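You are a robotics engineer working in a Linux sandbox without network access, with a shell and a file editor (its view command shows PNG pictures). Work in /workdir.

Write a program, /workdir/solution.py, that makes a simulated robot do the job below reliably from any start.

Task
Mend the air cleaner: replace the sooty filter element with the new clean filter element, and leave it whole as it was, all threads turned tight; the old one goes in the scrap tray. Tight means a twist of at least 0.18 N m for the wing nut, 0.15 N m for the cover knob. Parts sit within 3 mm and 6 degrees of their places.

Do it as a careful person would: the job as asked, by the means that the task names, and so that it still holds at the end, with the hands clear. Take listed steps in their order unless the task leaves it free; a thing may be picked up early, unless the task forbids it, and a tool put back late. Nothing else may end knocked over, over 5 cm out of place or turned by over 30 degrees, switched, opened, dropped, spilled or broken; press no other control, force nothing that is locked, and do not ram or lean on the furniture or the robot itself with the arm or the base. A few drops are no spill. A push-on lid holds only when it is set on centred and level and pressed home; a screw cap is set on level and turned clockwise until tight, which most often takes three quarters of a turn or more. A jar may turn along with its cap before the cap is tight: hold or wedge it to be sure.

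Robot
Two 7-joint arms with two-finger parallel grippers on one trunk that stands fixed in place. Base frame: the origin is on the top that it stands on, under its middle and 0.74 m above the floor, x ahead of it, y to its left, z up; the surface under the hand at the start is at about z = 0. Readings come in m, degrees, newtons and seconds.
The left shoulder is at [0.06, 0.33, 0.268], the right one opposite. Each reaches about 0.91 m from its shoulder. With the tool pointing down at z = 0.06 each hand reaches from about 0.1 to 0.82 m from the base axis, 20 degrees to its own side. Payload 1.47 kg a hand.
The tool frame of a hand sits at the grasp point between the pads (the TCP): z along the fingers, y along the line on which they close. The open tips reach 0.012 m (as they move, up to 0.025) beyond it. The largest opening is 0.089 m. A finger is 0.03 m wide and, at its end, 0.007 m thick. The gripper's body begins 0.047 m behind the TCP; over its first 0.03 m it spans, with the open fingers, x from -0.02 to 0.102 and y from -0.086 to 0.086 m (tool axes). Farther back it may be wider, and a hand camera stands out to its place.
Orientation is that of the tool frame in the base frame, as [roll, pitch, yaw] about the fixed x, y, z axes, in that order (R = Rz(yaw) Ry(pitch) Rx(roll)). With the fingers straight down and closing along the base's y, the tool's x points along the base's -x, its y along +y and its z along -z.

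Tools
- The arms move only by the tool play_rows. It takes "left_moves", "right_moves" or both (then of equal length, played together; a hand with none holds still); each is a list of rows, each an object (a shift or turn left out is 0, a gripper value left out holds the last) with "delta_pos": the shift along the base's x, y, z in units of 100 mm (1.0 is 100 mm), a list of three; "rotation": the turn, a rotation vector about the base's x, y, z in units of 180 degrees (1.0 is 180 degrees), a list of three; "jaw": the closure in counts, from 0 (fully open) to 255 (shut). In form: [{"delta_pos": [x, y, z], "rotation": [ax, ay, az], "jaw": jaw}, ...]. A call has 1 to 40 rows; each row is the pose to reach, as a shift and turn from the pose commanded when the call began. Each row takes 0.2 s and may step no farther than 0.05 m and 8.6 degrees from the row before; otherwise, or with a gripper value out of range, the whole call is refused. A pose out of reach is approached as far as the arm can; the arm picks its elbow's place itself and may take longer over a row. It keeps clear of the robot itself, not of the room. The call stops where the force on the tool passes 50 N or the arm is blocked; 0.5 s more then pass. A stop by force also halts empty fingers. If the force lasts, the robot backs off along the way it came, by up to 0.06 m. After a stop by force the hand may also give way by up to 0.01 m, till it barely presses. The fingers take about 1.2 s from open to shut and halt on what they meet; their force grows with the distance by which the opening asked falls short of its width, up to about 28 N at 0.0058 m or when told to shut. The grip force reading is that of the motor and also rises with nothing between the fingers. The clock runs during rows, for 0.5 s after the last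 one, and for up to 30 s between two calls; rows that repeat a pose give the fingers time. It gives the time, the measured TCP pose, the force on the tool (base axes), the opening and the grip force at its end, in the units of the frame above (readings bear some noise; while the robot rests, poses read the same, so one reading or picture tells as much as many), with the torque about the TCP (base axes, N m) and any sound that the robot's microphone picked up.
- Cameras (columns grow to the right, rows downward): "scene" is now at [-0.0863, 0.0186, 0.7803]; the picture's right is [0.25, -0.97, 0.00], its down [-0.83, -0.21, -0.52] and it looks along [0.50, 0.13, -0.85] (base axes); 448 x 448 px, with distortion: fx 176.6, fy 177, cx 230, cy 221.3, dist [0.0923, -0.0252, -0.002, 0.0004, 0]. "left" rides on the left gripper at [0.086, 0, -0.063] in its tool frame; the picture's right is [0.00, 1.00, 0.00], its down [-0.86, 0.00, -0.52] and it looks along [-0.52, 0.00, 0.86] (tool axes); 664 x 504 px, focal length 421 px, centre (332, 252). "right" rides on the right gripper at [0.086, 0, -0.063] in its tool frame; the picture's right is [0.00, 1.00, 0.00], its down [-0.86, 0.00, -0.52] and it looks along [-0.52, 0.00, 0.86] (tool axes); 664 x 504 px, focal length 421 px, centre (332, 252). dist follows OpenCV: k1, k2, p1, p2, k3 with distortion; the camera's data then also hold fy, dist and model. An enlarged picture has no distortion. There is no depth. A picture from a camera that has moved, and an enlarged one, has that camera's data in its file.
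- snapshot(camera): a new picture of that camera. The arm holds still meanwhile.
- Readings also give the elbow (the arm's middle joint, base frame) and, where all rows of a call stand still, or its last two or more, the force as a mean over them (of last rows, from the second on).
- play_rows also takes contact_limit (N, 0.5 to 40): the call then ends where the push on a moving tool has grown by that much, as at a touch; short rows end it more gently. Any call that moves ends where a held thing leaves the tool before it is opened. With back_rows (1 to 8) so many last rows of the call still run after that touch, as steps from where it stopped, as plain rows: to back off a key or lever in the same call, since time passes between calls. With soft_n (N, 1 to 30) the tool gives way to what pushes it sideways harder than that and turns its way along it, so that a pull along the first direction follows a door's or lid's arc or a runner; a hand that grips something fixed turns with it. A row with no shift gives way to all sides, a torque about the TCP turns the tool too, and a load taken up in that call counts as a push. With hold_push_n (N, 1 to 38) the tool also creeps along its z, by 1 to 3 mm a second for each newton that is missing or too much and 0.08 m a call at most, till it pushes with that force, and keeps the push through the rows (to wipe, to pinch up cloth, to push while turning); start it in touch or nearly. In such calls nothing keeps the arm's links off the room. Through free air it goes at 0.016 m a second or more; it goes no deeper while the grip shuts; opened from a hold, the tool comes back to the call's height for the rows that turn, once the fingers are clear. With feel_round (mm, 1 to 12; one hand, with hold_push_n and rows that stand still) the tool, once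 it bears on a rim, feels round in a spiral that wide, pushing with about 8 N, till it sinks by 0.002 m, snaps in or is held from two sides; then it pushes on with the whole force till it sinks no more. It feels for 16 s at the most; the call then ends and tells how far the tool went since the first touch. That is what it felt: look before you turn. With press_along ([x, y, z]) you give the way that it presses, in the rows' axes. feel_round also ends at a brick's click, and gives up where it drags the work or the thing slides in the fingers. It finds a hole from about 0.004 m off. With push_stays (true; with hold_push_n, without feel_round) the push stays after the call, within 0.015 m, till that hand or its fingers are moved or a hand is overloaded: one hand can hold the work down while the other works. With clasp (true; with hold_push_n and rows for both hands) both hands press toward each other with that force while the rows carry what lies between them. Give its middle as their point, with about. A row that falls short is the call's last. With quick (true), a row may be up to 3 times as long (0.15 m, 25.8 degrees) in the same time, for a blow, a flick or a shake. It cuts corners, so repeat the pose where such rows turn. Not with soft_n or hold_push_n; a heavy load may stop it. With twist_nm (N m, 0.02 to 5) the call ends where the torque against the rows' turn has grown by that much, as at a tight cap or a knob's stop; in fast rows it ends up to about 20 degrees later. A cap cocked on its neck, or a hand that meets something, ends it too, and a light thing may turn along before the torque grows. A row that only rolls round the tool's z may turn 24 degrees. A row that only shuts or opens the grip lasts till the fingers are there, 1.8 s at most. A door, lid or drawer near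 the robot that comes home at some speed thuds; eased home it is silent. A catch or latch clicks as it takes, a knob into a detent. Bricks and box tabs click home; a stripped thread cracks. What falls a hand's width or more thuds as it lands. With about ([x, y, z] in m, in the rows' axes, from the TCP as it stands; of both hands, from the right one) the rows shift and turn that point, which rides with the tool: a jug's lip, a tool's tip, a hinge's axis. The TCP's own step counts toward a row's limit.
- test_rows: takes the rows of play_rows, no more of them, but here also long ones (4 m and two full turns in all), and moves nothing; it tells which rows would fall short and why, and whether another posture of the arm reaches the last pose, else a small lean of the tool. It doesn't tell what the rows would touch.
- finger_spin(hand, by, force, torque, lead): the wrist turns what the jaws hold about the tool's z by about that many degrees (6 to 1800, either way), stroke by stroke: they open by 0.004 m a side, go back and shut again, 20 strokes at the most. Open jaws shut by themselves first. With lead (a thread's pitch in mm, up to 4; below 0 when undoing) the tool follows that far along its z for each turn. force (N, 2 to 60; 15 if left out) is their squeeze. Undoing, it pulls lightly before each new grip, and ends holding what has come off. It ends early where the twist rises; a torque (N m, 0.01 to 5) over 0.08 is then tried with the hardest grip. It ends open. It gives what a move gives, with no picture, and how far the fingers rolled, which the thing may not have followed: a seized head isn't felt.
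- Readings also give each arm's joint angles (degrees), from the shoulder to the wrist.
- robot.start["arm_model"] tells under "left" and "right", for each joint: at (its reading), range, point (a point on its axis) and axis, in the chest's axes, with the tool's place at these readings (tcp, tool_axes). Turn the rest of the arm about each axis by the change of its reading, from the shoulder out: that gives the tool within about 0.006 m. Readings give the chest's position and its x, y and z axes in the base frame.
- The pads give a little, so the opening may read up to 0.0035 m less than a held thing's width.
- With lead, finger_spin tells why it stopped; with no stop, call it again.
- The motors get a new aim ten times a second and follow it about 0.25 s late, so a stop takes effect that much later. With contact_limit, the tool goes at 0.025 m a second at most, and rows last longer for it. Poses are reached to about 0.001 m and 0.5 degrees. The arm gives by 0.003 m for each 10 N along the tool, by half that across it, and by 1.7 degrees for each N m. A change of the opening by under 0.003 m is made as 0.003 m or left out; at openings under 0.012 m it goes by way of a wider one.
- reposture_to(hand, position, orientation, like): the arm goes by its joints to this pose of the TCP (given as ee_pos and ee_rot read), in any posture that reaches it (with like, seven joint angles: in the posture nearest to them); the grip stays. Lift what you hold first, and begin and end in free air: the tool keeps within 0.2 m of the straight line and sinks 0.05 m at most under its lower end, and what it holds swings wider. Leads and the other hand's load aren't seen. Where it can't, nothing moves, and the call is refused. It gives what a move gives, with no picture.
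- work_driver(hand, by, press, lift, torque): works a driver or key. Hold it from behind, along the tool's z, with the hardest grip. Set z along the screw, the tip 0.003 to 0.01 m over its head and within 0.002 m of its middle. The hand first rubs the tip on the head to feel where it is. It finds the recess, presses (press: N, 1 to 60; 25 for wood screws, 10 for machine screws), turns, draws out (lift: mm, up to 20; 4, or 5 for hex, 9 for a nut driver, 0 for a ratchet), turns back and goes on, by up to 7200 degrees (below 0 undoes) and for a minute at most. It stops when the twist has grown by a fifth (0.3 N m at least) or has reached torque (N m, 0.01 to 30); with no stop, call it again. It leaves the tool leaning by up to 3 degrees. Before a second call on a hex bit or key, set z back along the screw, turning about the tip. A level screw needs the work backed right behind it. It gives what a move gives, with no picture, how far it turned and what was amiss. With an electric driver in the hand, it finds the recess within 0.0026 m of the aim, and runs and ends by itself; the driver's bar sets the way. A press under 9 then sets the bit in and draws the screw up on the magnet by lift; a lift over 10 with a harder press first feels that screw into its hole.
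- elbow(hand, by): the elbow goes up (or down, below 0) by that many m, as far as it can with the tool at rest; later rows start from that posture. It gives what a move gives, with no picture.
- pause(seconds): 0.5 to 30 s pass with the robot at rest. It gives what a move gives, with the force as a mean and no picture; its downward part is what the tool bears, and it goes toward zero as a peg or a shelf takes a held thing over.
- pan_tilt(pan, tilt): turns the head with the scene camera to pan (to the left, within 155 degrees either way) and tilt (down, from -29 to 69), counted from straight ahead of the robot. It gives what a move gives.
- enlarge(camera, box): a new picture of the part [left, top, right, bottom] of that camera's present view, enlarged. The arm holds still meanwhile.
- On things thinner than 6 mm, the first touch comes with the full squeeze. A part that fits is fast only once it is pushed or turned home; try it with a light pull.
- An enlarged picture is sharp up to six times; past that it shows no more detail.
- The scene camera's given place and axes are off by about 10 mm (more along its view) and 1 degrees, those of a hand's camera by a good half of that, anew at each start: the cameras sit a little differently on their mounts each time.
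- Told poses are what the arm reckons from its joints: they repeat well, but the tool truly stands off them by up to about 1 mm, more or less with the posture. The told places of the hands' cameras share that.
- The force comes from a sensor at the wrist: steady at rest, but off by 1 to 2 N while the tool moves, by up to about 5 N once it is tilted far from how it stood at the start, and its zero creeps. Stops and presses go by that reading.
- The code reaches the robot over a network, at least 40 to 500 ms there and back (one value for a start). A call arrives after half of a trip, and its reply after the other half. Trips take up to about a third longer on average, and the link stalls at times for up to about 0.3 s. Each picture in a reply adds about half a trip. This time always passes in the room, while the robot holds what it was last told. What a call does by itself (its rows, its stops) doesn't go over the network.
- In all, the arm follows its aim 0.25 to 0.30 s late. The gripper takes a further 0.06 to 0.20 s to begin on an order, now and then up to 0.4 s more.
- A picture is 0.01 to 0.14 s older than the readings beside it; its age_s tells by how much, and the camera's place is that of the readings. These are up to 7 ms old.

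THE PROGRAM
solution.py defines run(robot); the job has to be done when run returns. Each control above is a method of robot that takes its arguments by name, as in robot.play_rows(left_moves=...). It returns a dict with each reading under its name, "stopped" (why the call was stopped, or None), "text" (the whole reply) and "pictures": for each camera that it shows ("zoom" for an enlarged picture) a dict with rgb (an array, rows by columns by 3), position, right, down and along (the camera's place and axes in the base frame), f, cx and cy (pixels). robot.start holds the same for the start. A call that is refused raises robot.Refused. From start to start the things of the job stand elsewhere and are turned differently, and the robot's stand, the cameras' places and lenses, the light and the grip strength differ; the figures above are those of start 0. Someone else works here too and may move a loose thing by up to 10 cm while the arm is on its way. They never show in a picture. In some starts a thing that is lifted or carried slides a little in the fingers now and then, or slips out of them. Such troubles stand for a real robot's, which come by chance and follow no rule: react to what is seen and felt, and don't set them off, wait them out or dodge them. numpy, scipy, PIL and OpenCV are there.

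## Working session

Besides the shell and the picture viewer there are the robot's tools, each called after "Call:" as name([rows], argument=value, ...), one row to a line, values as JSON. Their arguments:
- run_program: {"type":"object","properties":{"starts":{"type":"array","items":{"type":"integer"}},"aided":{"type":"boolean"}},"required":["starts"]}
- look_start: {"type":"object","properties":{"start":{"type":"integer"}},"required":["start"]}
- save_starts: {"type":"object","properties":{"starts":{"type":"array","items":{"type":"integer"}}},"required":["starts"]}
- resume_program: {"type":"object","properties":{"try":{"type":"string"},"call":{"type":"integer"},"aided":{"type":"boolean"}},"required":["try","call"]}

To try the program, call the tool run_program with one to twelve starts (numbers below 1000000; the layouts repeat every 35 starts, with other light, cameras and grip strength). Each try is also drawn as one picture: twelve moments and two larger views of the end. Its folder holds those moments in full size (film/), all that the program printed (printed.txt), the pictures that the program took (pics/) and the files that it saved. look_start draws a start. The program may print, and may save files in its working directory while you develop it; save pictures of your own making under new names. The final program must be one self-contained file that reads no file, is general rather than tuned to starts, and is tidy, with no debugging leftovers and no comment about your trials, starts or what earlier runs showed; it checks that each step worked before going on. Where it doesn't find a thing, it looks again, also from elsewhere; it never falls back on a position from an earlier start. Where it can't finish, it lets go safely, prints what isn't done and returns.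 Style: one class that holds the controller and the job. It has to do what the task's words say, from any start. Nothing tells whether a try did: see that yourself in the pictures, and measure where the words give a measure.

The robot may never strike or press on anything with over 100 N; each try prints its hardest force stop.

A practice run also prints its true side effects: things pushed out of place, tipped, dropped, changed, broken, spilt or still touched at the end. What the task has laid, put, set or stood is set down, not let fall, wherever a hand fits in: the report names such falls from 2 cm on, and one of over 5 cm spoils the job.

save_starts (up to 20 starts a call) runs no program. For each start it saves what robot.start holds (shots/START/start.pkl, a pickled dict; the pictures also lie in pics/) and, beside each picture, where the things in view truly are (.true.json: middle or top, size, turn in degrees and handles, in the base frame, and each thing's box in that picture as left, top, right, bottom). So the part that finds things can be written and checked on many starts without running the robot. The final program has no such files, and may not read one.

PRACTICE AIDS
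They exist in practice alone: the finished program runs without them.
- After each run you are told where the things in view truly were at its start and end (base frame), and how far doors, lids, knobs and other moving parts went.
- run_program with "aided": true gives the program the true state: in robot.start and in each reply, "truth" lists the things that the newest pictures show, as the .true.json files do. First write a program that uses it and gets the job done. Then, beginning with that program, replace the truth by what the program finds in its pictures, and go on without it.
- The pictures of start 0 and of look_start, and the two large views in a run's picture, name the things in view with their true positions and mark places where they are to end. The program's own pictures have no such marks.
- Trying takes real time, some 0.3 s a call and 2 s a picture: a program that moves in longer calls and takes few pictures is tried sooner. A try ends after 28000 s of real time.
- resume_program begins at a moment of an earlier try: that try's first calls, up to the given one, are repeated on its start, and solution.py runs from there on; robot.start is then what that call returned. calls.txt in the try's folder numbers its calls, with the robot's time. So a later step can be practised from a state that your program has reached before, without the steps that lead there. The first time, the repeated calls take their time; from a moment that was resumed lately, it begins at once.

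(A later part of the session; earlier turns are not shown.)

View /workdir/runs/023_start7/film.png

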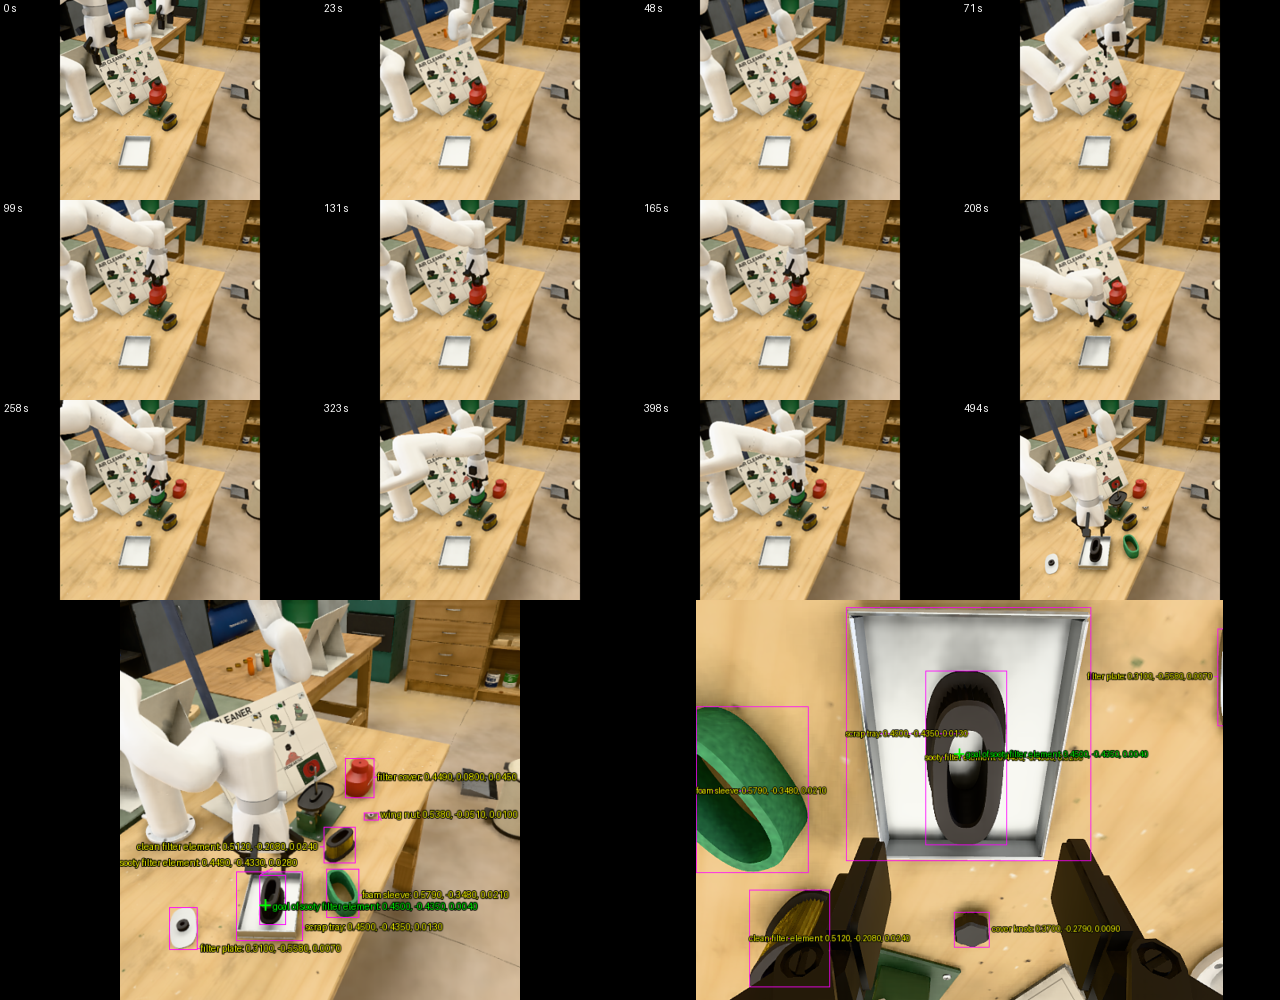

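```bash
cd /workdir; for s in 22 33; do echo == $s; n=$(grep -n "measure old element" runs/023_start$s/out.txt | tail -1 | cut -d: -f1); tail -n +$n runs/023_start$s/out.txt | cut -c1-250 | head -75; done
```

```text
== 22
[281 565] measure old element shift [-0.2 -0.6 -0.2  0.3  0.   0. ] merit 0.85 err [-0.1 -0.  -0.2  0.7]  0.3s
[282 568]    play l 8  [ 0.4822  0.0234  0.14   53.9   ] w 0.0624 0.1 F [0.7 0.  0.4] Tz -0.01 q [  2  19  37 112 -14  53 100] 
[283 569]    play l 1  [ 0.4818  0.0229  0.1364 53.9   ] w 0.0624 0.0 F [ 0.3  0.1 -0.3] Tz 0.0 q [  0  20  39 112 -15  53 101] 
[283 569] approach left 2 -> 0 3.2s
[284 570]    play l 1  [ 0.4818  0.023   0.1361 54.    ] w 0.0624 0.0 F [ 0.3  0.1 -0.4] Tz 0.0 q [  0  20  39 112 -15  53 101] 
[286 572]    look 29 left [ 0.4818  0.023   0.1362 54.      0.2   ]
[286 572] measure new element shift [-0.7 -1.9 -0.2  2.9  0.   0. ] merit 0.88 err [-0.1  0.  -0.2 -0.1]  0.3s
[287 573]    play l 1  [ 0.4833  0.0206  0.136  56.8   ] w 0.0624 0.0 F [ 0.4  0.  -0.1] Tz 0.0 q [  1  20  38 112 -15  53 104] 
[288 574]    play l 1  [ 0.4823  0.0205  0.101  56.7   ] w 0.0624 0.1 F [0.1 0.4 0. ] Tz 0.01 q [  2  24  36 114 -18  49 105] 
[289 577]    play l 9 {'contact_limit': 6} [ 0.4828  0.0213  0.0559 56.8   ] w 0.0624 0.0 F [0.5 0.4 0. ] Tz 0.0 q [  5  28  33 115 -22  43 108] 
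[290 579]    play l 1  [ 0.483   0.0215  0.0562 56.8   ] w 0.0 20.1 F [0.4 0.5 0. ] Tz -0.01 q [  5  28  33 115 -22  43 108] 
[291 581]    play l 1  [ 0.483   0.0215  0.0561 56.8   ] w 0.0619 0.1 F [0.5 0.5 0. ] Tz 0.0 q [  5  28  33 115 -22  43 108] 
[292 582]    play l 3  [ 0.4827  0.0211  0.1367 56.8   ] w 0.0619 0.1 F [ 0.2  0.6 -0.3] Tz 0.0 q [  2  20  37 112 -14  53 103] 
[293 584]    play l 2  [ 0.4828  0.0208  0.1365 56.8   ] w 0.0619 0.1 F [ 0.1  0.5 -0.2] Tz -0.01 q [  2  20  37 112 -14  53 103] 
[293 584] approach left 2 -> 0 1.7s
[294 585]    play l 1  [ 0.4828  0.0208  0.1365 56.8   ] w 0.0619 0.0 F [ 0.2  0.5 -0.2] Tz -0.01 q [  2  20  37 112 -14  53 103] 
[296 586]    look 30 left [ 0.4829  0.0208  0.1365 56.8     0.2   ]
[296 586] measure new element shift [  7.  -11.8   0.    1.9   0.    0. ] merit 0.05 err [-54.4   7.5   0.   -8.2]  0.3s
[297 588]    play l 4  [ 0.4825  0.0215  0.2592 56.8   ] w 0.0619 0.0 F [ 0.4  0.1 -0.2] Tz 0.0 q [ -1  12  41 101  -8  70  99] 
[298 590]    play l 2  [ 0.4975  0.0475  0.2596 59.8   ] w 0.0619 0.1 F [ 0.5  0.6 -0.3] Tz -0.01 q [ -3  11  39 101  -8  70  98] 
[298 590] approach left 48 -> 8 4.5s
[300 591]    look 31 left [ 0.4973  0.0473  0.2596 59.7    -0.3   ]
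[300 591] search new element 1 [ 0.5511  0.0165  0.     72.    ] 0.71 err [0.1 3.5 0.  5. ]  0.1s
[301 593]    play l 2  [ 0.5517  0.0168  0.2596 72.2   ] w 0.0619 0.0 F [0.2 0.8 0.1] Tz 0.0 q [  5  26  35  83 -14  77 114] 
[302 594]    play l 4  [ 0.5517  0.0164  0.1356 72.    ] w 0.0619 0.1 F [ 0.2  0.1 -0.3] Tz 0.0 q [  4  31  34  96 -19  59 117] 
[302 594] approach left 2 -> 0 3.7s
[303 596]    play l 1  [ 0.5518  0.0166  0.136  72.1   ] w 0.0619 0.0 F [0.4 0.  0.1] Tz -0.01 q [  4  31  34  96 -19  59 117] 
[305 597]    look 32 left [ 0.5518  0.0166  0.136  72.1     0.3   ]
[305 597] measure new element shift [-2.9 -1.1 -0.1 -4.9  0.   0. ] merit 0.93 err [ 0.3  0.4 -0.1  0.1]  0.4s
[306 599]    play l 1  [ 0.5513  0.013   0.1356 67.4   ] w 0.0619 0.0 F [ 0.8  0.2 -0.2] Tz -0.01 q [  5  31  34  96 -20  59 113] 
[307 600]    play l 1  [ 0.5511  0.0132  0.1012 67.4   ] w 0.0619 0.0 F [ 0.2 -0.3 -0.3] Tz 0.0 q [  6  34  33  98 -22  55 114] 
[308 602]    play l 9 {'contact_limit': 6} [ 0.551   0.0132  0.0557 67.4   ] w 0.0619 0.0 F [0.2 0.  0.3] Tz -0.01 q [  7  38  30  99 -24  49 116] 
[309 604]    play l 1  [ 0.5508  0.0134  0.056  67.3   ] w 0.0399 27.3 F [0.7 0.3 0.2] Tz 0.0 q [  7  38  30  99 -24  50 116] 
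[310 607]    play l 9  [ 0.5513  0.0133  0.1362 67.3   ] w 0.0399 26.5 F [ 0.5  0.2 -0.7] Tz 0.0 q [  5  31  34  96 -20  59 113] 
[311 609]    play l 4  [ 0.5506  0.0138  0.2676 67.3   ] w 0.0399 27.3 F [-0.2  0.1 -0.6] Tz -0.01 q [  4  26  38  82 -16  78 110] 
[312 611]    play l 6  [ 0.399   0.1798  0.2676 90.6   ] w 0.0399 27.7 F [ 0.6  0.7 -0.5] Tz 0.0 q [-10 -24  29 131  12  71 104] 
[312 611] approach left 2 -> 0 5.7s
[314 612]    look 33 left [ 0.3993  0.1795  0.2677 90.5    -0.2   ]
[314 612] measure new element shift [ 0.4  0.1 -0.4  0.2  0.4  0. ] merit 0.81 err [-0.8 -0.3 -0.7  0.7]  1.3s
[314 612] measure cleaner shift [ 0.2  0.  -0.3 -0.   0.   0. ] merit 0.92 err [ -40.3 -200.1   -0.    46.3]  0.1s
[315 615]    play l 1  [ 0.3993  0.1795  0.2676 90.    ] w 0.0399 27.2 F [ 0.7  0.4 -0.6] Tz 0.0 q [-10 -24  29 130  12  71 104] 
[316 616]    play l 1  [ 0.4     0.1795  0.239  90.    ] w 0.0399 28.0 F [ 0.3  0.9 -1. ] Tz 0.01 q [ -9 -22  30 134  12  66 104] 
[317 622]    play l 25 {'contact_limit': 4} [ 0.4005  0.1794  0.1402 90.    ] w 0.0399 26.7 F [ 0.4  0.5 -0.6] Tz 0.0 q [-10 -14  34 144  10  47 106] 
[318 624]    play l 6 {'contact_limit': 3} [ 0.3999  0.1797  0.1338 90.    ] w 0.0399 27.4 F [ 0.7  0.3 -0.1] Tz 0.01 q [-10 -13  34 145  10  46 106] stopped in row 6 (left hand): the force on the tool changed by as much as was asked; the commanded p
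[319 625]    play l 1  [ 0.3999  0.1797  0.1338 90.    ] w 0.0624 0.1 F [ 0.7  0.2 -0.3] Tz 0.0 q [-10 -13  34 145  10  46 107] 
[320 626]    play l 2  [ 0.4002  0.1798  0.1584 90.    ] w 0.0624 0.0 F [ 0.6  0.3 -0.2] Tz -0.01 q [-10 -16  33 143  11  51 105] 
[321 628]    play l 2  [ 0.4     0.1796  0.232  90.    ] w 0.0624 0.0 F [ 0.1  0.7 -0.1] Tz -0.01 q [ -9 -22  30 135  12  64 104] 
[323 629]    look 34 left [ 0.4001  0.1795  0.2318 90.     -0.2   ]
[323 629] measure cleaner shift [ 0.3  0.  -0.3 -0.   0.   0. ] merit 0.84 err [ -40.3 -199.9   -0.    46.3]  0.1s
[323 629] measure new element shift [-0.8 -0.2 -0.9 -0.2  0.6  0. ] merit 0.85 err [-0.1 -0.4 -0.9  0.1]  0.2s
[324 631]    play l 2  [ 0.3997  0.1799  0.2925 90.    ] w 0.0624 0.1 F [ 0.3  0.5 -0.5] Tz -0.01 q [ -9 -24  28 127  11  75 104] 
[325 634]    play l 10  [ 0.5404  0.5001  0.2918 45.    ] w 0.0624 0.0 F [ 0.6  0.9 -0.6] Tz -0.01 q [-21   6   2  99   0  75  26] 
[326 636]    play l 5  [ 0.5402  0.4999  0.1293 44.7   ] w 0.0624 0.1 F [0.  0.2 0.5] Tz 0.01 q [-20  14   1 116   0  50  26] 
[326 636] approach left 2 -> 0 6.1s
[327 637]    play l 1  [ 0.5401  0.4995  0.1294 44.7   ] w 0.0752 0.1 F [0.5 0.2 0.3] Tz -0.01 q [-20  14   1 116   0  50  26] 
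[329 638]    look 35 left [ 0.5401  0.4995  0.1295 44.7    -0.1   ]
[329 638] measure sleeve shift [-0.1 -0.4  0.4 -0.   0.   0. ] merit 0.95 err [-0.3 -0.4  0.4 -0.1]  0.4s
[330 640]    play l 1  [ 0.5416  0.5     0.1282 45.2   ] w 0.0752 0.1 F [ 0.1  0.5 -0.3] Tz 0.0 q [-20  14   1 116   0  50  26] 
[331 641]    play l 1  [ 0.5415  0.5     0.0944 45.2   ] w 0.0752 0.0 F [0.  0.5 0.3] Tz -0.01 q [-20  18   1 118   0  44  26] 
[332 644]    play l 9 {'contact_limit': 6} [ 0.5413  0.5     0.0488 45.2   ] w 0.0752 0.0 F [0.1 0.1 0. ] Tz 0.0 q [-20  23   0 119   0  38  26] 
[333 646]    play l 1  [ 0.5414  0.4998  0.0498 45.2   ] w 0.05 13.9 F [-0.2 -0.4  3.3] Tz -0.02 q [-20  23   0 119   0  38  26] 
[334 647]    play l 1  [ 0.5408  0.4999  0.0485 45.2   ] w 0.0752 0.0 F [ 0.1  0.2 -0.1] Tz 0.0 q [-20  23   0 119   0  38  26] 
[335 649]    play l 2  [ 0.541   0.4992  0.1287 45.2   ] w 0.0752 0.1 F [ 0.2  0.2 -0.5] Tz 0.01 q [-20  14   0 116   0  50  26] 
[336 650]    play l 2  [ 0.5414  0.4994  0.1287 45.2   ] w 0.0752 0.1 F [ 0.3  0.1 -0.4] Tz 0.0 q [-20  14   0 116   0  50  26] 
[336 650] approach left 2 -> 0 1.4s
[337 651]    play l 1  [ 0.5414  0.4994  0.1287 45.2   ] w 0.0752 0.1 F [ 0.3  0.1 -0.3] Tz 0.0 q [-20  14   0 116   0  50  26] 
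[339 652]    look 36 left [ 0.5414  0.4994  0.1287 45.2    -0.    ]
[339 652] measure sleeve shift [ 0.3 -0.3  0.2  0.1  0.   0. ] merit 0.95 err [ 0.2 -0.4  0.2 -0. ]  0.4s
[340 654]    play l 1  [ 0.5403  0.5002  0.1286 44.7   ] w 0.0752 0.1 F [ 0.3  0.5 -0.3] Tz 0.0 q [-20  14   0 116   0  50  25] 
[341 655]    play l 1  [ 0.5411  0.4998  0.0944 44.7   ] w 0.0752 0.0 F [-0.4  0.1  0.1] Tz 0.01 q [-20  18   0 118   0  45  25] 
[342 658]    play l 9 {'contact_limit': 6} [ 0.5411  0.5005  0.0491 44.7   ] w 0.0752 0.1 F [ 0.3  0.5 -0.2] Tz 0.0 q [-22  23   2 119  -2  38  26] 
[343 660]    play l 1  [ 0.5411  0.5006  0.0505 44.7   ] w 0.046 6.2 F [0.4 1.4 2.5] Tz -0.02 q [-22  23   2 119  -2  38  26] stopped in row 1 (left hand): the held thing left the tool; the commanded pose is now the measured one
[344 661]    play l 1  [ 0.5412  0.5009  0.0506 44.6   ] w 0.0756 0.1 F [ 0.5  0.2 -0.1] Tz 0.0 q [-22  23   2 119  -2  38  26] 
[345 662]    play l 2  [ 0.5408  0.5007  0.1284 44.7   ] w 0.0752 0.1 F [ 0.1  0.  -0.8] Tz 0.0 q [-22  14   2 116  -1  50  26] 
[346 664]    play l 2  [ 0.5416  0.4994  0.1287 45.    ] w 0.0756 0.1 F [ 0.   0.3 -0.5] Tz 0.0 q [-22  14   2 116  -1  50  26] 
== 33
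[281 516] measure old element shift [-0.1 -1.  -0.5 -0.2  0.   0. ] merit 0.80 err [ 0.1 -0.2 -0.5 -0.4]  0.3s
[282 520]    play r 12  [ 0.5131 -0.0673  0.1408 23.8   ] w 0.0624 0.1 F [-0.2  1.3  0.3] Tz 0.0 q [ 23  16   8 112  -3  53   8] 
[283 521]    play r 1  [ 0.5132 -0.0677  0.137  24.    ] w 0.0624 0.0 F [0.  0.9 0.1] Tz 0.0 q [ 23  16   8 112  -3  52   8] 
[283 521] approach right 2 -> 0 6.2s
[284 521]    play r 1  [ 0.5132 -0.0677  0.1372 24.    ] w 0.0624 0.2 F [-0.1  0.9  0.3] Tz 0.0 q [ 23  16   8 112  -3  52   8] 
[286 523]    look 29 right [ 0.5132 -0.0677  0.1372 24.      0.2   ]
[286 523] measure new element shift [ 0.2  0.7 -0.2 -4.5  0.   0. ] merit 0.87 err [ 0.5 -1.5 -0.2 -0.5]  0.3s
[287 524]    play r 1  [ 0.5131 -0.0675  0.1347 19.8   ] w 0.0624 0.0 F [0.1 1.  0.5] Tz 0.0 q [ 23  16   7 113  -2  51  12] 
[288 525]    play r 1  [ 0.5132 -0.0679  0.1008 19.8   ] w 0.0624 0.1 F [0.  0.9 0.3] Tz 0.0 q [ 24  19   7 114  -3  46  12] 
[289 527]    play r 9 {'contact_limit': 6} [ 0.514  -0.068   0.0553 19.8   ] w 0.0624 0.1 F [0.1 1.2 0.4] Tz 0.01 q [ 24  24   6 116  -4  40  13] 
[290 529]    play r 1  [ 0.5141 -0.0679  0.0556 19.6   ] w 0.0399 27.5 F [0.3 0.7 0.4] Tz 0.0 q [ 24  24   6 116  -4  40  13] 
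[291 532]    play r 9  [ 0.5132 -0.068   0.1347 19.6   ] w 0.0399 27.0 F [-0.1  1.  -0.3] Tz 0.0 q [ 23  16   7 113  -3  51  12] 
[292 533]    play r 4  [ 0.5131 -0.0684  0.2673 19.6   ] w 0.0399 27.1 F [-0.2  1.2 -0.3] Tz 0.0 q [ 23   9   8 100  -1  71  11] 
[293 536]    play r 10  [ 0.4013  0.0793  0.2671 89.4   ] w 0.0399 27.0 F [ 0.3  1.1 -0.1] Tz 0.0 q [ 31  12  21  97  -4  72 -36] 
[293 536] approach right 2 -> 0 6.1s
[295 537]    look 30 right [ 0.4013  0.0795  0.267  89.6    -0.1   ]
[295 537] measure new element shift [-0.2 -0.3 -0.5 -0.2  0.4  0. ] merit 0.82 err [ 1.6 -0.9 -1.5 -0.6]  1.5s
[295 537] measure cleaner shift [ 0.2  0.1 -0.4  0.   0.   0. ] merit 0.88 err [-168.6  288.9   -0.    44.6]  0.1s
[296 540]    play r 1  [ 0.4013  0.0795  0.2671 89.6   ] w 0.0399 27.0 F [ 0.3  1.1 -0.3] Tz 0.0 q [ 31  12  21  97  -4  72 -36] 
[297 541]    play r 1  [ 0.4006  0.0805  0.2398 90.    ] w 0.0399 26.5 F [-0.6  1.2  0. ] Tz 0.01 q [ 31  12  21 101  -4  67 -37] 
[298 546]    play r 25 {'contact_limit': 4} [ 0.4015  0.0799  0.141  90.    ] w 0.0399 27.6 F [0.4 1.3 0. ] Tz 0.0 q [ 31  18  20 110  -7  53 -35] 
[299 548]    play r 6 {'contact_limit': 3} [ 0.4013  0.0801  0.1338 90.    ] w 0.0399 26.9 F [-0.1  1.   0.7] Tz 0.0 q [ 31  19  20 110  -8  52 -34] stopped in row 6 (right hand): the force on the tool changed by as much as was asked; the commanded p
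[300 550]    play r 1  [ 0.4013  0.0801  0.1337 90.    ] w 0.0624 0.1 F [0.  1.  0.4] Tz 0.01 q [ 31  19  20 110  -8  52 -34] 
[301 550]    play r 2  [ 0.401   0.0798  0.1584 90.    ] w 0.0624 0.1 F [-0.3  1.1 -0.2] Tz 0.0 q [ 31  17  21 109  -7  55 -35] 
[302 552]    play r 2  [ 0.4009  0.0801  0.2326 90.    ] w 0.0624 0.2 F [-0.2  1.2  0.5] Tz 0.0 q [ 31  13  22 102  -5  66 -36] 
[304 553]    look 31 right [ 0.4011  0.0801  0.2321 90.     -0.1   ]
[304 553] measure cleaner shift [-0.  -0.1 -0.4 -0.   0.   0. ] merit 0.83 err [-168.4  288.9   -0.    44.6]  0.1s
[304 553] measure new element shift [-0.4 -0.4 -1.   0.1  0.5 -0.1] merit 0.78 err [ 2.  -0.3 -1.  -0.3]  0.1s
[305 555]    play r 6  [ 0.3     0.27    0.2318 44.6   ] w 0.0624 0.0 F [0.3 1.2 0.5] Tz 0.01 q [ 57  38  18  64 -12  80  29] 
[306 557]    play r 3  [ 0.2998  0.2695  0.128  44.9   ] w 0.0624 0.1 F [0.1 1.  0.3] Tz 0.01 q [ 56  41  18  76 -13  64  30] 
[306 557] approach right 2 -> 0 4.0s
[307 558]    play r 1  [ 0.2998  0.2695  0.1293 44.9   ] w 0.0752 0.0 F [-0.1  1.2  0.2] Tz 0.0 q [ 56  41  18  76 -13  64  30] 
[309 559]    look 32 right [ 0.2998  0.2695  0.1292 44.9    -0.    ]
[309 559] measure sleeve shift [ 0.1 -0.1  0.2 -0.   0.   0. ] merit 0.96 err [ 1.6 -0.2  0.2 -0.1]  0.2s
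[310 560]    play r 1  [ 0.2988  0.27    0.1278 44.9   ] w 0.0752 0.1 F [0.2 1.2 0.1] Tz 0.0 q [ 56  41  18  76 -13  64  30] 
[311 561]    play r 1  [ 0.2999  0.2698  0.0932 44.9   ] w 0.0752 0.1 F [-0.1  1.1  0.3] Tz 0.0 q [ 56  44  17  78 -14  60  31] 
[312 564]    play r 9 {'contact_limit': 6} [ 0.2988  0.2703  0.0486 44.9   ] w 0.0752 0.0 F [0.1 1.3 0.2] Tz 0.0 q [ 57  47  16  80 -15  55  31] 
[313 566]    play r 1  [ 0.2989  0.2703  0.049  44.9   ] w 0.0536 1.5 F [0.2 1.1 0.6] Tz 0.0 q [ 57  47  16  80 -15  55  31] stopped in row 1 (right hand): the held thing left the tool; the commanded pose is now the measured one
[314 568]    play r 8  [ 0.2982  0.27    0.1288 44.9   ] w 0.0536 1.1 F [0.1 1.1 0.2] Tz 0.0 q [ 56  41  18  76 -13  64  30] 
[315 569]    play r 2  [ 0.2983  0.2699  0.1285 44.9   ] w 0.0536 2.3 F [0.2 1.3 0.5] Tz 0.01 q [ 56  41  18  76 -13  64  30] 
[315 569] approach right 2 -> 0 1.5s
[316 570]    play r 1  [ 0.2983  0.2699  0.1285 44.9   ] w 0.0756 0.0 F [0.2 1.4 0.4] Tz 0.0 q [ 56  41  18  76 -13  64  30] 
[318 572]    look 33 right [ 0.2983  0.2699  0.1285 44.9    -0.    ]
[318 572] measure sleeve shift [-0.  -0.4 -0.   0.1  0.   0. ] merit 0.96 err [ 1.5 -0.2 -0.  -0. ]  0.3s
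[319 573]    play r 1  [ 0.2983  0.2701  0.1297 44.9   ] w 0.0756 0.1 F [0.  1.2 0.3] Tz 0.0 q [ 56  41  18  76 -13  64  30] 
[320 575]    play r 1  [ 0.2988  0.2708  0.096  44.9   ] w 0.0756 0.0 F [-0.1  1.3  0.3] Tz 0.01 q [ 56  44  17  78 -13  60  31] 
[321 578]    play r 9 {'contact_limit': 6} [ 0.2982  0.2698  0.0492 44.9   ] w 0.0756 0.0 F [-0.1  1.2  0.3] Tz 0.01 q [ 57  47  16  80 -14  55  31] 
[322 579]    play r 1  [ 0.2983  0.2699  0.0496 44.9   ] w 0.0531 2.2 F [-0.1  1.1  1. ] Tz 0.0 q [ 57  47  16  80 -14  55  31] 
[323 582]    play r 8  [ 0.2982  0.2697  0.1295 44.9   ] w 0.0531 1.5 F [-0.1  1.3  0. ] Tz 0.01 q [ 56  41  18  76 -13  64  30] 
[324 582]    play r 2  [ 0.2984  0.2696  0.1292 44.9   ] w 0.0527 1.5 F [0.  1.3 0.2] Tz 0.0 q [ 56  41  17  76 -13  64  30] 
[324 582] approach right 2 -> 0 2.1s
[325 584]    play r 1  [ 0.2984  0.2696  0.1292 44.9   ] w 0.0748 0.1 F [-0.2  1.4  0.4] Tz 0.01 q [ 56  41  17  76 -13  64  30] 
[327 585]    look 34 right [ 0.2984  0.2696  0.1292 44.9    -0.    ]
[327 585] measure sleeve shift [ 0.1 -1.6 -0.   0.3  0.   0. ] merit 0.95 err [ 1.4 -0.4 -0.  -0.8]  0.4s
[328 587]    play r 1  [ 0.2993  0.269   0.1293 45.4   ] w 0.0748 0.1 F [-0.1  1.5  0.5] Tz 0.01 q [ 56  41  18  76 -13  64  30] 
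[329 588]    play r 1  [ 0.2998  0.2694  0.0955 45.4   ] w 0.0748 0.0 F [0.  1.3 0.4] Tz 0.0 q [ 56  43  17  78 -13  60  30] 
[330 592]    play r 9 {'contact_limit': 6} [ 0.2999  0.2685  0.0497 45.4   ] w 0.0748 0.1 F [0.  1.3 0.5] Tz 0.01 q [ 57  47  16  80 -14  55  31] 
[331 593]    play r 1  [ 0.2999  0.2687  0.0502 45.4   ] w 0.0536 2.1 F [-0.2  1.1  1.3] Tz 0.01 q [ 57  47  16  80 -14  55  31] 
[332 595]    play r 8  [ 0.2992  0.269   0.1294 45.4   ] w 0.0536 1.8 F [ 0.2  1.1 -0.1] Tz 0.01 q [ 56  41  17  76 -13  64  30] 
[333 596]    play r 2  [ 0.2994  0.2691  0.1297 45.4   ] w 0.0536 1.1 F [0.1 1.3 0.1] Tz 0.0 q [ 56  41  17  76 -13  64  30] 
[333 596] approach right 2 -> 0 2.1s
[334 597]    play r 1  [ 0.2985  0.2695  0.1296 45.4   ] w 0.0743 0.1 F [0.2 1.2 0.4] Tz 0.0 q [ 56  41  17  76 -13  64  30] 
[336 599]    look 35 right [ 0.2985  0.2695  0.1297 45.4    -0.    ]
[336 599] measure sleeve shift [-0.2  3.1  0.1  0.3  0.   0. ] merit 0.96 err [ 1.9  0.   0.1 -0.3]  0.4s
[337 600]    play r 1  [ 0.2981  0.2705  0.1287 45.8   ] w 0.0743 0.0 F [0.  1.2 0.5] Tz 0.0 q [ 56  41  17  76 -13  64  29] 
[338 602]    play r 1  [ 0.2984  0.271   0.0948 45.8   ] w 0.0743 0.0 F [0.  1.3 0.2] Tz 0.0 q [ 56  44  17  78 -13  60  30] 
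[339 605]    play r 9 {'contact_limit': 6} [ 0.2975  0.2701  0.0485 45.8   ] w 0.0743 0.1 F [0.  1.3 0.4] Tz 0.01 q [ 57  47  16  80 -14  55  30] 
[340 606]    play r 1  [ 0.2979  0.2704  0.049  45.8   ] w 0.0531 1.8 F [-0.1  1.2  1.3] Tz 0.01 q [ 57  47  16  80 -14  55  30] 
[341 609]    play r 8  [ 0.2975  0.2707  0.1288 45.9   ] w 0.0531 1.2 F [0.  1.3 0.3] Tz 0.0 q [ 56  41  17  76 -13  64  29] 
[342 610]    play r 2  [ 0.2977  0.2706  0.1285 45.9   ] w 0.0531 1.0 F [0.2 1.3 0.3] Tz 0.0 q [ 56  41  17  76 -13  64  29] 
[342 610] approach right 2 -> 0 3.2s
[343 611]    play r 1  [ 0.2977  0.2705  0.1284 45.8   ] w 0.0752 0.0 F [0.1 1.2 0.3] Tz 0.0 q [ 56  41  17  76 -13  64  29] 
[345 612]    look 36 right [ 0.2977  0.2705  0.1284 45.8    -0.    ]
[345 612] measure sleeve shift [-0.2 -1.5  0.   0.2  0.   0. ] merit 0.96 err [ 1.5 -0.4  0.  -0.9]  0.4s
[346 614]    play r 1  [ 0.2984  0.27    0.1295 46.4   ] w 0.0752 0.1 F [0.  1.1 0.4] Tz 0.0 q [ 56  41  17  76 -13  64  29] 
```

```bash
cd /workdir; for s in 7 22 33 27; do echo == $s; n=$(grep -n "measure sleeve" runs/023_start$s/out.txt | head -1 | cut -d: -f1); tail -n +$n runs/023_start$s/out.txt | cut -c1-250 | head -24; done; ls runs/01[1-4]_start7; 
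```

```text
== 7
[238 428] measure sleeve shift [ 0.  -0.   0.8  0.  -0.3  0. ] merit 0.93 err [ 1.  -0.5  0.8 -0.1]  0.1s
[239 429]    play r 1  [  0.4008  -0.1202   0.2612 -90.5   ] w 0.0748 0.0 F [0.7 1.1 0. ] Tz 0.0 q [ 70 -18 -34 126 -11  69 131] 
[240 430]    play r 2  [  0.4007  -0.1206   0.2145 -90.4   ] w 0.0748 0.0 F [ 0.3  1.6 -0.2] Tz 0.01 q [ 69 -15 -35 132 -10  61 130] 
[241 434]    play r 17 {'contact_limit': 6} [  0.401   -0.1207   0.1318 -90.4   ] w 0.0748 0.0 F [0.7 1.3 0. ] Tz 0.0 q [ 68  -6 -36 140  -5  46 126] 
[242 436]    play r 1  [  0.4007  -0.1208   0.1316 -90.4   ] w 0.056 10.6 F [0.4 0.9 0.3] Tz 0.0 q [ 68  -6 -36 140  -5  45 126] 
[243 439]    play r 13  [  0.4004  -0.1206   0.2614 -90.4   ] w 0.056 11.1 F [0.7 0.9 0.3] Tz -0.01 q [ 71 -18 -35 126 -11  69 132] 
[244 443]    play r 2  [  0.4008  -0.1203   0.3212 -90.4   ] w 0.056 10.1 F [0.4 1.1 0.1] Tz -0.01 q [ 70 -19 -32 117 -10  79 131] 
[245 445]    play r 8  [  0.5809  -0.3501   0.3211 -45.3   ] w 0.056 11.2 F [0.9 1.1 0.2] Tz -0.01 q [ 54  17 -66  91  15  82  32] 
[246 446]    play r 2  [  0.5797  -0.3505   0.2589 -45.3   ] w 0.056 10.6 F [ 0.3  1.2 -0.3] Tz -0.01 q [ 54  17 -64 101  16  72  32] 
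[246 446] approach right 48 -> 39 17.4s
[248 447]    look 24 right [  0.5796  -0.3503   0.2589 -45.3     -0.2   ]
[248 447] measure sleeve shift [ 0.5 -0.1  0.2  0.4  0.5 -0. ] merit 0.92 err [ 1.8 -1.6  1.1  0.1]  1.2s
[249 449]    play r 1  [  0.5802  -0.3489   0.2586 -45.3   ] w 0.056 11.4 F [ 0.7  0.7 -0.3] Tz 0.0 q [ 54  17 -64 101  16  72  32] 
[250 451]    play r 5  [  0.5798  -0.3493   0.0837 -45.3   ] w 0.056 10.8 F [ 0.4  1.1 -0.4] Tz 0.0 q [ 45  31 -52 115  32  49  22] 
[251 453]    play r 8 {'contact_limit': 4} [  0.5799  -0.3495   0.0547 -45.2   ] w 0.056 10.7 F [0.7 1.  0. ] Tz 0.0 q [ 44  35 -49 115  36  47  19] 
[252 455]    play r 6 {'contact_limit': 3} [  0.5802  -0.3491   0.0494 -45.2   ] w 0.056 10.8 F [0.5 0.7 0.7] Tz 0.01 q [ 43  35 -49 115  37  46  18] stopped in row 5 (right hand): the force on the tool changed by as much as was asked; the commanded 
[253 456]    play r 1  [  0.5802  -0.3491   0.0494 -45.2   ] w 0.0744 0.0 F [ 0.7  0.9 -0.1] Tz 0.0 q [ 43  35 -49 115  37  46  18] 
[254 457]    play r 2  [  0.5792  -0.3492   0.0743 -45.3   ] w 0.0744 0.1 F [ 0.3  1.6 -0.4] Tz -0.01 q [ 45  32 -51 115  34  48  20] 
[255 458]    play r 2  [  0.5802  -0.3496   0.1292 -45.3   ] w 0.0744 0.0 F [ 1.   1.2 -0.1] Tz -0.01 q [ 48  27 -56 112  27  55  24] 
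[257 459]    look 25 right [  0.5802  -0.3495   0.1289 -45.3     -0.    ]
[257 459] measure sleeve shift [ 0.2 -0.7  0.7  0.1  0.   0. ] merit 0.96 err [ 1.3 -1.3  0.7  0.1]  0.2s
[258 461]    play r 4  [  0.5799  -0.3495   0.2686 -45.3   ] w 0.0744 0.1 F [ 0.8  1.7 -0.2] Tz 0.0 q [ 54  17 -64 100  16  73  32] 
[259 463]    play r 8  [  0.4001  -0.1207   0.2683 -90.4   ] w 0.0744 0.1 F [ 0.8  1.  -0.1] Tz 0.0 q [ 72 -19 -36 126 -12  70 132] 
[259 463] approach right 2 -> 1 5.6s
== 22
[239 488] measure sleeve shift [-0.  -0.   0.2 -0.   0.2  0. ] merit 0.95 err [-0.  -0.4  0.2  0.2]  0.1s
[240 489]    play l 1  [ 0.4003  0.1804  0.261  90.2   ] w 0.0748 0.0 F [ 0.5  0.2 -0.4] Tz -0.01 q [  1 -21  20 131   8  69 107] 
[241 490]    play l 2  [ 0.4004  0.1802  0.215  90.2   ] w 0.0748 0.1 F [ 0.   0.3 -0.3] Tz -0.01 q [  1 -19  21 137   8  61 107] 
[242 495]    play l 17 {'contact_limit': 6} [ 0.3996  0.1803  0.1312 90.2   ] w 0.0748 0.0 F [ 0.   0.3 -0.2] Tz 0.0 q [  1 -11  23 145   6  45 109] 
[243 496]    play l 1  [ 0.3997  0.1803  0.1314 90.3   ] w 0.0561 7.5 F [ 0.   0.3 -0.2] Tz 0.0 q [  1 -11  23 145   6  45 109] 
[244 500]    play l 13  [ 0.3994  0.1806  0.2611 90.3   ] w 0.0561 7.5 F [ 0.7 -0.1 -0.3] Tz -0.01 q [  1 -22  20 132   8  69 107] 
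[245 504]    play l 2  [ 0.4001  0.1808  0.3209 90.3   ] w 0.0561 7.9 F [ 0.1  0.  -0.2] Tz -0.01 q [  0 -22  19 122   7  79 107] 
[246 507]    play l 10  [ 0.5406  0.5011  0.3209 44.8   ] w 0.0561 7.0 F [ 0.4 -0.3 -0.2] Tz 0.0 q [-12   6  -8  94   1  80  24] 
[247 508]    play l 2  [ 0.5397  0.5006  0.2587 44.9   ] w 0.0561 6.6 F [0.7 0.4 0. ] Tz -0.01 q [-12   6  -8 104   1  69  25] 
[247 508] approach left 48 -> 41 19.6s
[249 510]    look 24 left [ 0.5398  0.5008  0.2593 44.9    -0.1   ]
[249 510] measure sleeve shift [ 0.3  0.2 -0.1  0.   0.3  0. ] merit 0.92 err [-0.2  0.   0.2 -0.1]  1.0s
[250 512]    play l 1  [ 0.5403  0.4993  0.2591 44.9   ] w 0.0561 7.6 F [ 0.5  0.7 -0.3] Tz -0.01 q [-12   6  -8 104   1  69  25] 
[251 514]    play l 5  [ 0.5404  0.4999  0.0844 44.9   ] w 0.0561 7.1 F [-0.1  0.  -0.5] Tz 0.0 q [-12  19  -8 118   3  43  23] 
[252 517]    play l 8 {'contact_limit': 4} [ 0.5402  0.4996  0.0548 44.9   ] w 0.0561 7.6 F [0.2 0.  0.3] Tz -0.01 q [-12  22  -7 119   4  39  22] 
[253 518]    play l 6 {'contact_limit': 3} [ 0.5409  0.5001  0.0494 44.9   ] w 0.0561 7.5 F [0.2 0.3 0. ] Tz -0.01 q [-12  23  -7 119   4  38  22] stopped in row 6 (left hand): the force on the tool changed by as much as was asked; the commanded pose
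[254 520]    play l 1  [ 0.5409  0.5001  0.0493 44.9   ] w 0.0748 0.0 F [ 0.4  0.3 -0.2] Tz 0.0 q [-12  23  -7 119   4  38  22] 
[255 521]    play l 2  [ 0.5402  0.4998  0.0745 44.9   ] w 0.0748 0.0 F [-0.1  0.2 -0.1] Tz -0.01 q [-12  20  -8 119   4  42  23] 
[256 522]    play l 2  [ 0.5395  0.4991  0.1292 44.9   ] w 0.0748 0.1 F [ 0.5  0.2 -0.1] Tz -0.01 q [-12  14  -8 117   2  49  24] 
[258 524]    look 25 left [ 0.54    0.4994  0.1289 44.9    -0.1   ]
[258 524] measure sleeve shift [ 0.3 -0.4  0.3 -0.1  0.   0. ] merit 0.95 err [-0.5 -0.1  0.3 -0.1]  0.3s
[259 526]    play l 4  [ 0.54    0.4992  0.2682 44.9   ] w 0.0748 0.2 F [ 0.5  0.3 -0.9] Tz -0.01 q [-11   6  -9 103   1  71  25] 
[260 529]    play l 10  [ 0.4     0.1796  0.2681 90.1   ] w 0.0748 0.1 F [0.4 0.3 0.2] Tz -0.02 q [  3 -22  18 131   7  70 108] 
[260 529] approach left 2 -> 0 5.8s
== 33
[239 448] measure sleeve shift [-0.   0.   0.3 -0.  -0.1 -0.1] merit 0.94 err [ 1.7 -0.1  0.3 -0.4]  0.2s
[240 450]    play r 1  [ 0.401   0.0803  0.2614 89.6   ] w 0.0748 0.2 F [0.  0.9 0.6] Tz 0.0 q [ 28  12  25  98  -6  71 -35] 
[241 451]    play r 2  [ 0.4015  0.0801  0.2155 89.6   ] w 0.0748 0.1 F [0.  0.9 0.7] Tz 0.0 q [ 28  14  25 103  -7  64 -35] 
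[242 455]    play r 17 {'contact_limit': 6} [ 0.4017  0.0799  0.1306 89.6   ] w 0.0748 0.0 F [-0.1  1.1  0.7] Tz 0.0 q [ 28  20  24 110 -10  52 -32] 
[243 457]    play r 1  [ 0.4015  0.0799  0.131  89.5   ] w 0.0561 8.0 F [0.1 1.  0.8] Tz 0.0 q [ 28  20  24 110 -10  52 -32] 
[244 460]    play r 13  [ 0.4011  0.0798  0.2613 89.6   ] w 0.0561 8.3 F [0.2 1.2 0.5] Tz 0.0 q [ 27  12  26  98  -6  71 -35] 
[245 464]    play r 2  [ 0.4013  0.0795  0.3204 89.6   ] w 0.0561 9.0 F [0.2 0.8 0. ] Tz 0.0 q [ 28  12  26  88  -5  81 -36] 
[246 465]    play r 6  [ 0.2996  0.2698  0.3216 44.8   ] w 0.0561 8.7 F [0.2 1.2 0.9] Tz 0.0 q [ 61  46  21  36 -16 100  28] 
[247 467]    play r 2  [ 0.2993  0.2701  0.2585 44.9   ] w 0.0561 8.4 F [0.3 1.2 0.1] Tz 0.0 q [ 56  39  23  58 -14  84  30] 
[247 467] approach right 40 -> 9 17.9s
[249 468]    look 24 right [ 0.2995  0.2699  0.2592 44.9    -0.1   ]
[249 468] measure sleeve shift [-0.1 -0.2  0.1  0.   0.1  0. ] merit 0.91 err [ 1.6 -0.4  1.3 -0.1] tilt 1 0.9s
[250 470]    play r 1  [ 0.2995  0.27    0.2591 44.9   ] w 0.0561 8.5 F [0.2 1.2 0.3] Tz 0.0 q [ 56  39  23  59 -14  84  30] 
[251 471]    play r 5  [ 0.3004  0.2702  0.0845 44.9   ] w 0.0561 8.4 F [0.4 1.2 1. ] Tz 0.0 q [ 54  45  20  78 -17  60  32] 
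[252 474]    play r 8 {'contact_limit': 4} [ 0.2998  0.2702  0.0544 44.9   ] w 0.0561 8.7 F [0.2 1.2 0.6] Tz 0.0 q [ 54  47  20  79 -18  56  33] 
[253 475]    play r 6 {'contact_limit': 3} [ 0.2998  0.27    0.0494 44.9   ] w 0.0561 8.5 F [0.1 1.1 0.9] Tz 0.0 q [ 54  48  20  80 -18  56  33] stopped in row 6 (right hand): the force on the tool changed by as much as was asked; the commanded pose 
[254 477]    play r 1  [ 0.2998  0.27    0.0494 44.9   ] w 0.0743 0.2 F [0.  1.  0.7] Tz 0.0 q [ 54  48  20  80 -18  56  33] 
[255 478]    play r 2  [ 0.2999  0.2701  0.0745 44.9   ] w 0.0743 0.0 F [0.2 1.1 0.5] Tz 0.0 q [ 54  46  20  79 -17  58  32] 
[256 479]    play r 2  [ 0.3     0.2699  0.1294 44.9   ] w 0.0743 0.1 F [0.  1.3 0.7] Tz -0.01 q [ 54  42  21  76 -15  65  32] 
[258 480]    look 25 right [ 0.2998  0.2699  0.1289 44.9    -0.1   ]
[258 480] measure sleeve shift [-0.5  0.2  0.1 -0.1  0.   0. ] merit 0.96 err [ 1.5 -0.2  0.1 -0.1]  0.4s
[259 482]    play r 4  [ 0.2998  0.2701  0.2667 44.9   ] w 0.0743 0.0 F [ 0.   1.  -0.2] Tz -0.01 q [ 56  40  22  56 -14  86  29] 
[260 484]    play r 6  [ 0.4017  0.0801  0.2676 89.8   ] w 0.0743 0.0 F [0.  1.3 0.7] Tz -0.01 q [ 27  12  26  97  -5  72 -36] 
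[260 484] approach right 2 -> 0 5.6s
== 27
[237 518] measure sleeve shift [ 0.   0.   0.2  0.   0.1 -0. ] merit 0.95 err [ 0.4 -0.4  0.2 -0.3]  0.1s
[238 520]    play l 1  [ 0.4003  0.0802  0.2613 89.6   ] w 0.0747 0.1 F [ 0.3 -0.7  0.2] Tz 0.0 q [ 13 -11  22 122   4  68 122] 
[239 522]    play l 2  [ 0.4005  0.0799  0.2145 89.6   ] w 0.0747 0.1 F [ 0.  -0.6  0.3] Tz 0.01 q [ 13  -8  22 128   4  61 123] 
[240 526]    play l 17 {'contact_limit': 6} [ 0.4002  0.0795  0.1311 89.6   ] w 0.0747 0.0 F [ 0.1 -0.8  0.4] Tz 0.0 q [ 13  -1  23 135   1  46 125] 
[241 528]    play l 1  [ 0.4002  0.0796  0.1312 89.6   ] w 0.0559 7.9 F [ 0.4 -0.5  0.7] Tz 0.0 q [ 13  -1  23 135   1  46 125] 
[242 531]    play l 13  [ 0.4003  0.0797  0.2609 89.6   ] w 0.0559 7.7 F [-0.2 -0.6  0. ] Tz 0.0 q [ 13 -11  22 122   4  68 122] 
[243 536]    play l 2  [ 0.4003  0.0807  0.3207 89.7   ] w 0.0559 7.7 F [-0.2 -0.5  0.2] Tz 0.01 q [ 12 -12  21 113   5  78 122] 
[244 539]    play l 10  [  0.3504   0.4101   0.3203 134.8   ] w 0.0559 7.6 F [ 0.2 -0.5  0.2] Tz 0.0 q [-11 -35  -4 133  -2  82 122] 
[245 541]    play l 2  [  0.3509   0.41     0.2589 134.9   ] w 0.0559 7.6 F [ 0.1 -0.6  0.4] Tz 0.0 q [-11 -34  -3 142  -2  72 121] 
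[245 541] approach left 48 -> 3 19.0s
[247 542]    look 24 left [  0.3506   0.4098   0.2589 134.9     -0.1   ]
[247 542] measure sleeve shift [ 0.  -0.2 -0.1  0.1  0.3  0. ] merit 0.92 err [0.6 0.8 0.8 0. ]  1.0s
[248 545]    play l 1  [  0.3498   0.409    0.2587 134.9   ] w 0.0559 7.9 F [ 0.1 -0.6  0.2] Tz 0.0 q [-11 -35  -3 143  -2  72 122] 
[249 548]    play l 5  [  0.3498   0.4105   0.0841 134.8   ] w 0.0559 8.0 F [ 0.5 -0.5  0.2] Tz 0.01 q [-11 -18  -5 162  -3  36 121] 
[250 550]    play l 8 {'contact_limit': 4} [  0.3496   0.4102   0.0549 134.8   ] w 0.0559 7.9 F [ 0.2 -0.7  0.2] Tz 0.01 q [-11 -12  -5 163  -2  28 121] 
[251 552]    play l 6 {'contact_limit': 3} [  0.3494   0.4103   0.0488 134.8   ] w 0.0559 7.4 F [ 0.2 -0.7  0.7] Tz 0.01 q [-11 -10  -5 163  -2  27 121] stopped in row 5 (left hand): the force on the tool changed by as much as was asked; the commande
[252 554]    play l 1  [  0.3494   0.4103   0.0488 134.8   ] w 0.0747 0.0 F [ 0.  -0.5  0.4] Tz 0.01 q [-11 -10  -5 163  -2  27 121] 
[253 555]    play l 2  [  0.349    0.4104   0.0747 134.8   ] w 0.0747 0.0 F [ 0.  -0.7  0.2] Tz 0.01 q [-11 -16  -4 162  -2  33 121] 
[254 557]    play l 2  [  0.3492   0.4106   0.13   134.8   ] w 0.0747 0.2 F [ 0.4 -0.7  0.2] Tz 0.0 q [-12 -26  -4 159  -2  46 121] 
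[256 558]    look 25 left [  0.3491   0.4107   0.1296 134.8     -0.1   ]
[256 558] measure sleeve shift [ 0.5 -0.4  0.1 -0.1  0.   0. ] merit 0.95 err [ 1.   0.6  0.1 -0.1]  0.3s
[257 561]    play l 4  [  0.3495   0.4103   0.2677 134.9   ] w 0.0744 0.1 F [ 0.1 -0.8  0.5] Tz 0.01 q [-13 -35  -2 142  -2  73 121] 
[258 564]    play l 10  [ 0.4006  0.0781  0.2683 90.1   ] w 0.0747 0.1 F [ 0.2 -0.5  0. ] Tz 0.0 q [ 10 -11  25 121   5  69 122] 
[258 564] approach left 2 -> 0 6.1s
runs/011_start7:
calls.txt
film
film.png
log.pkl
out.txt
pics
printed.txt
solution.py

runs/012_start7:
calls.txt
film
film.png
log.pkl
out.txt
pics
printed.txt
solution.py

runs/013_start7:
calls.txt
film
film.png
log.pkl
out.txt
pics
printed.txt
solution.py

runs/014_start7:
calls.txt
film
film.png
log.pkl
out.txt
pics
printed.txt
solution.py
```

```bash
cd /workdir; grep -n -i "sleeve\|0.053" runs/01[1-4]_start7/solution.py 2>/dev/null | head -30; for r in 012 013; do echo == $r; head -c 5000 runs/${r}_start7/printed.txt; done
```

```text
runs/012_start7/solution.py:92:    for w in (0.060,0.056,0.053):
== 012
== 013
```

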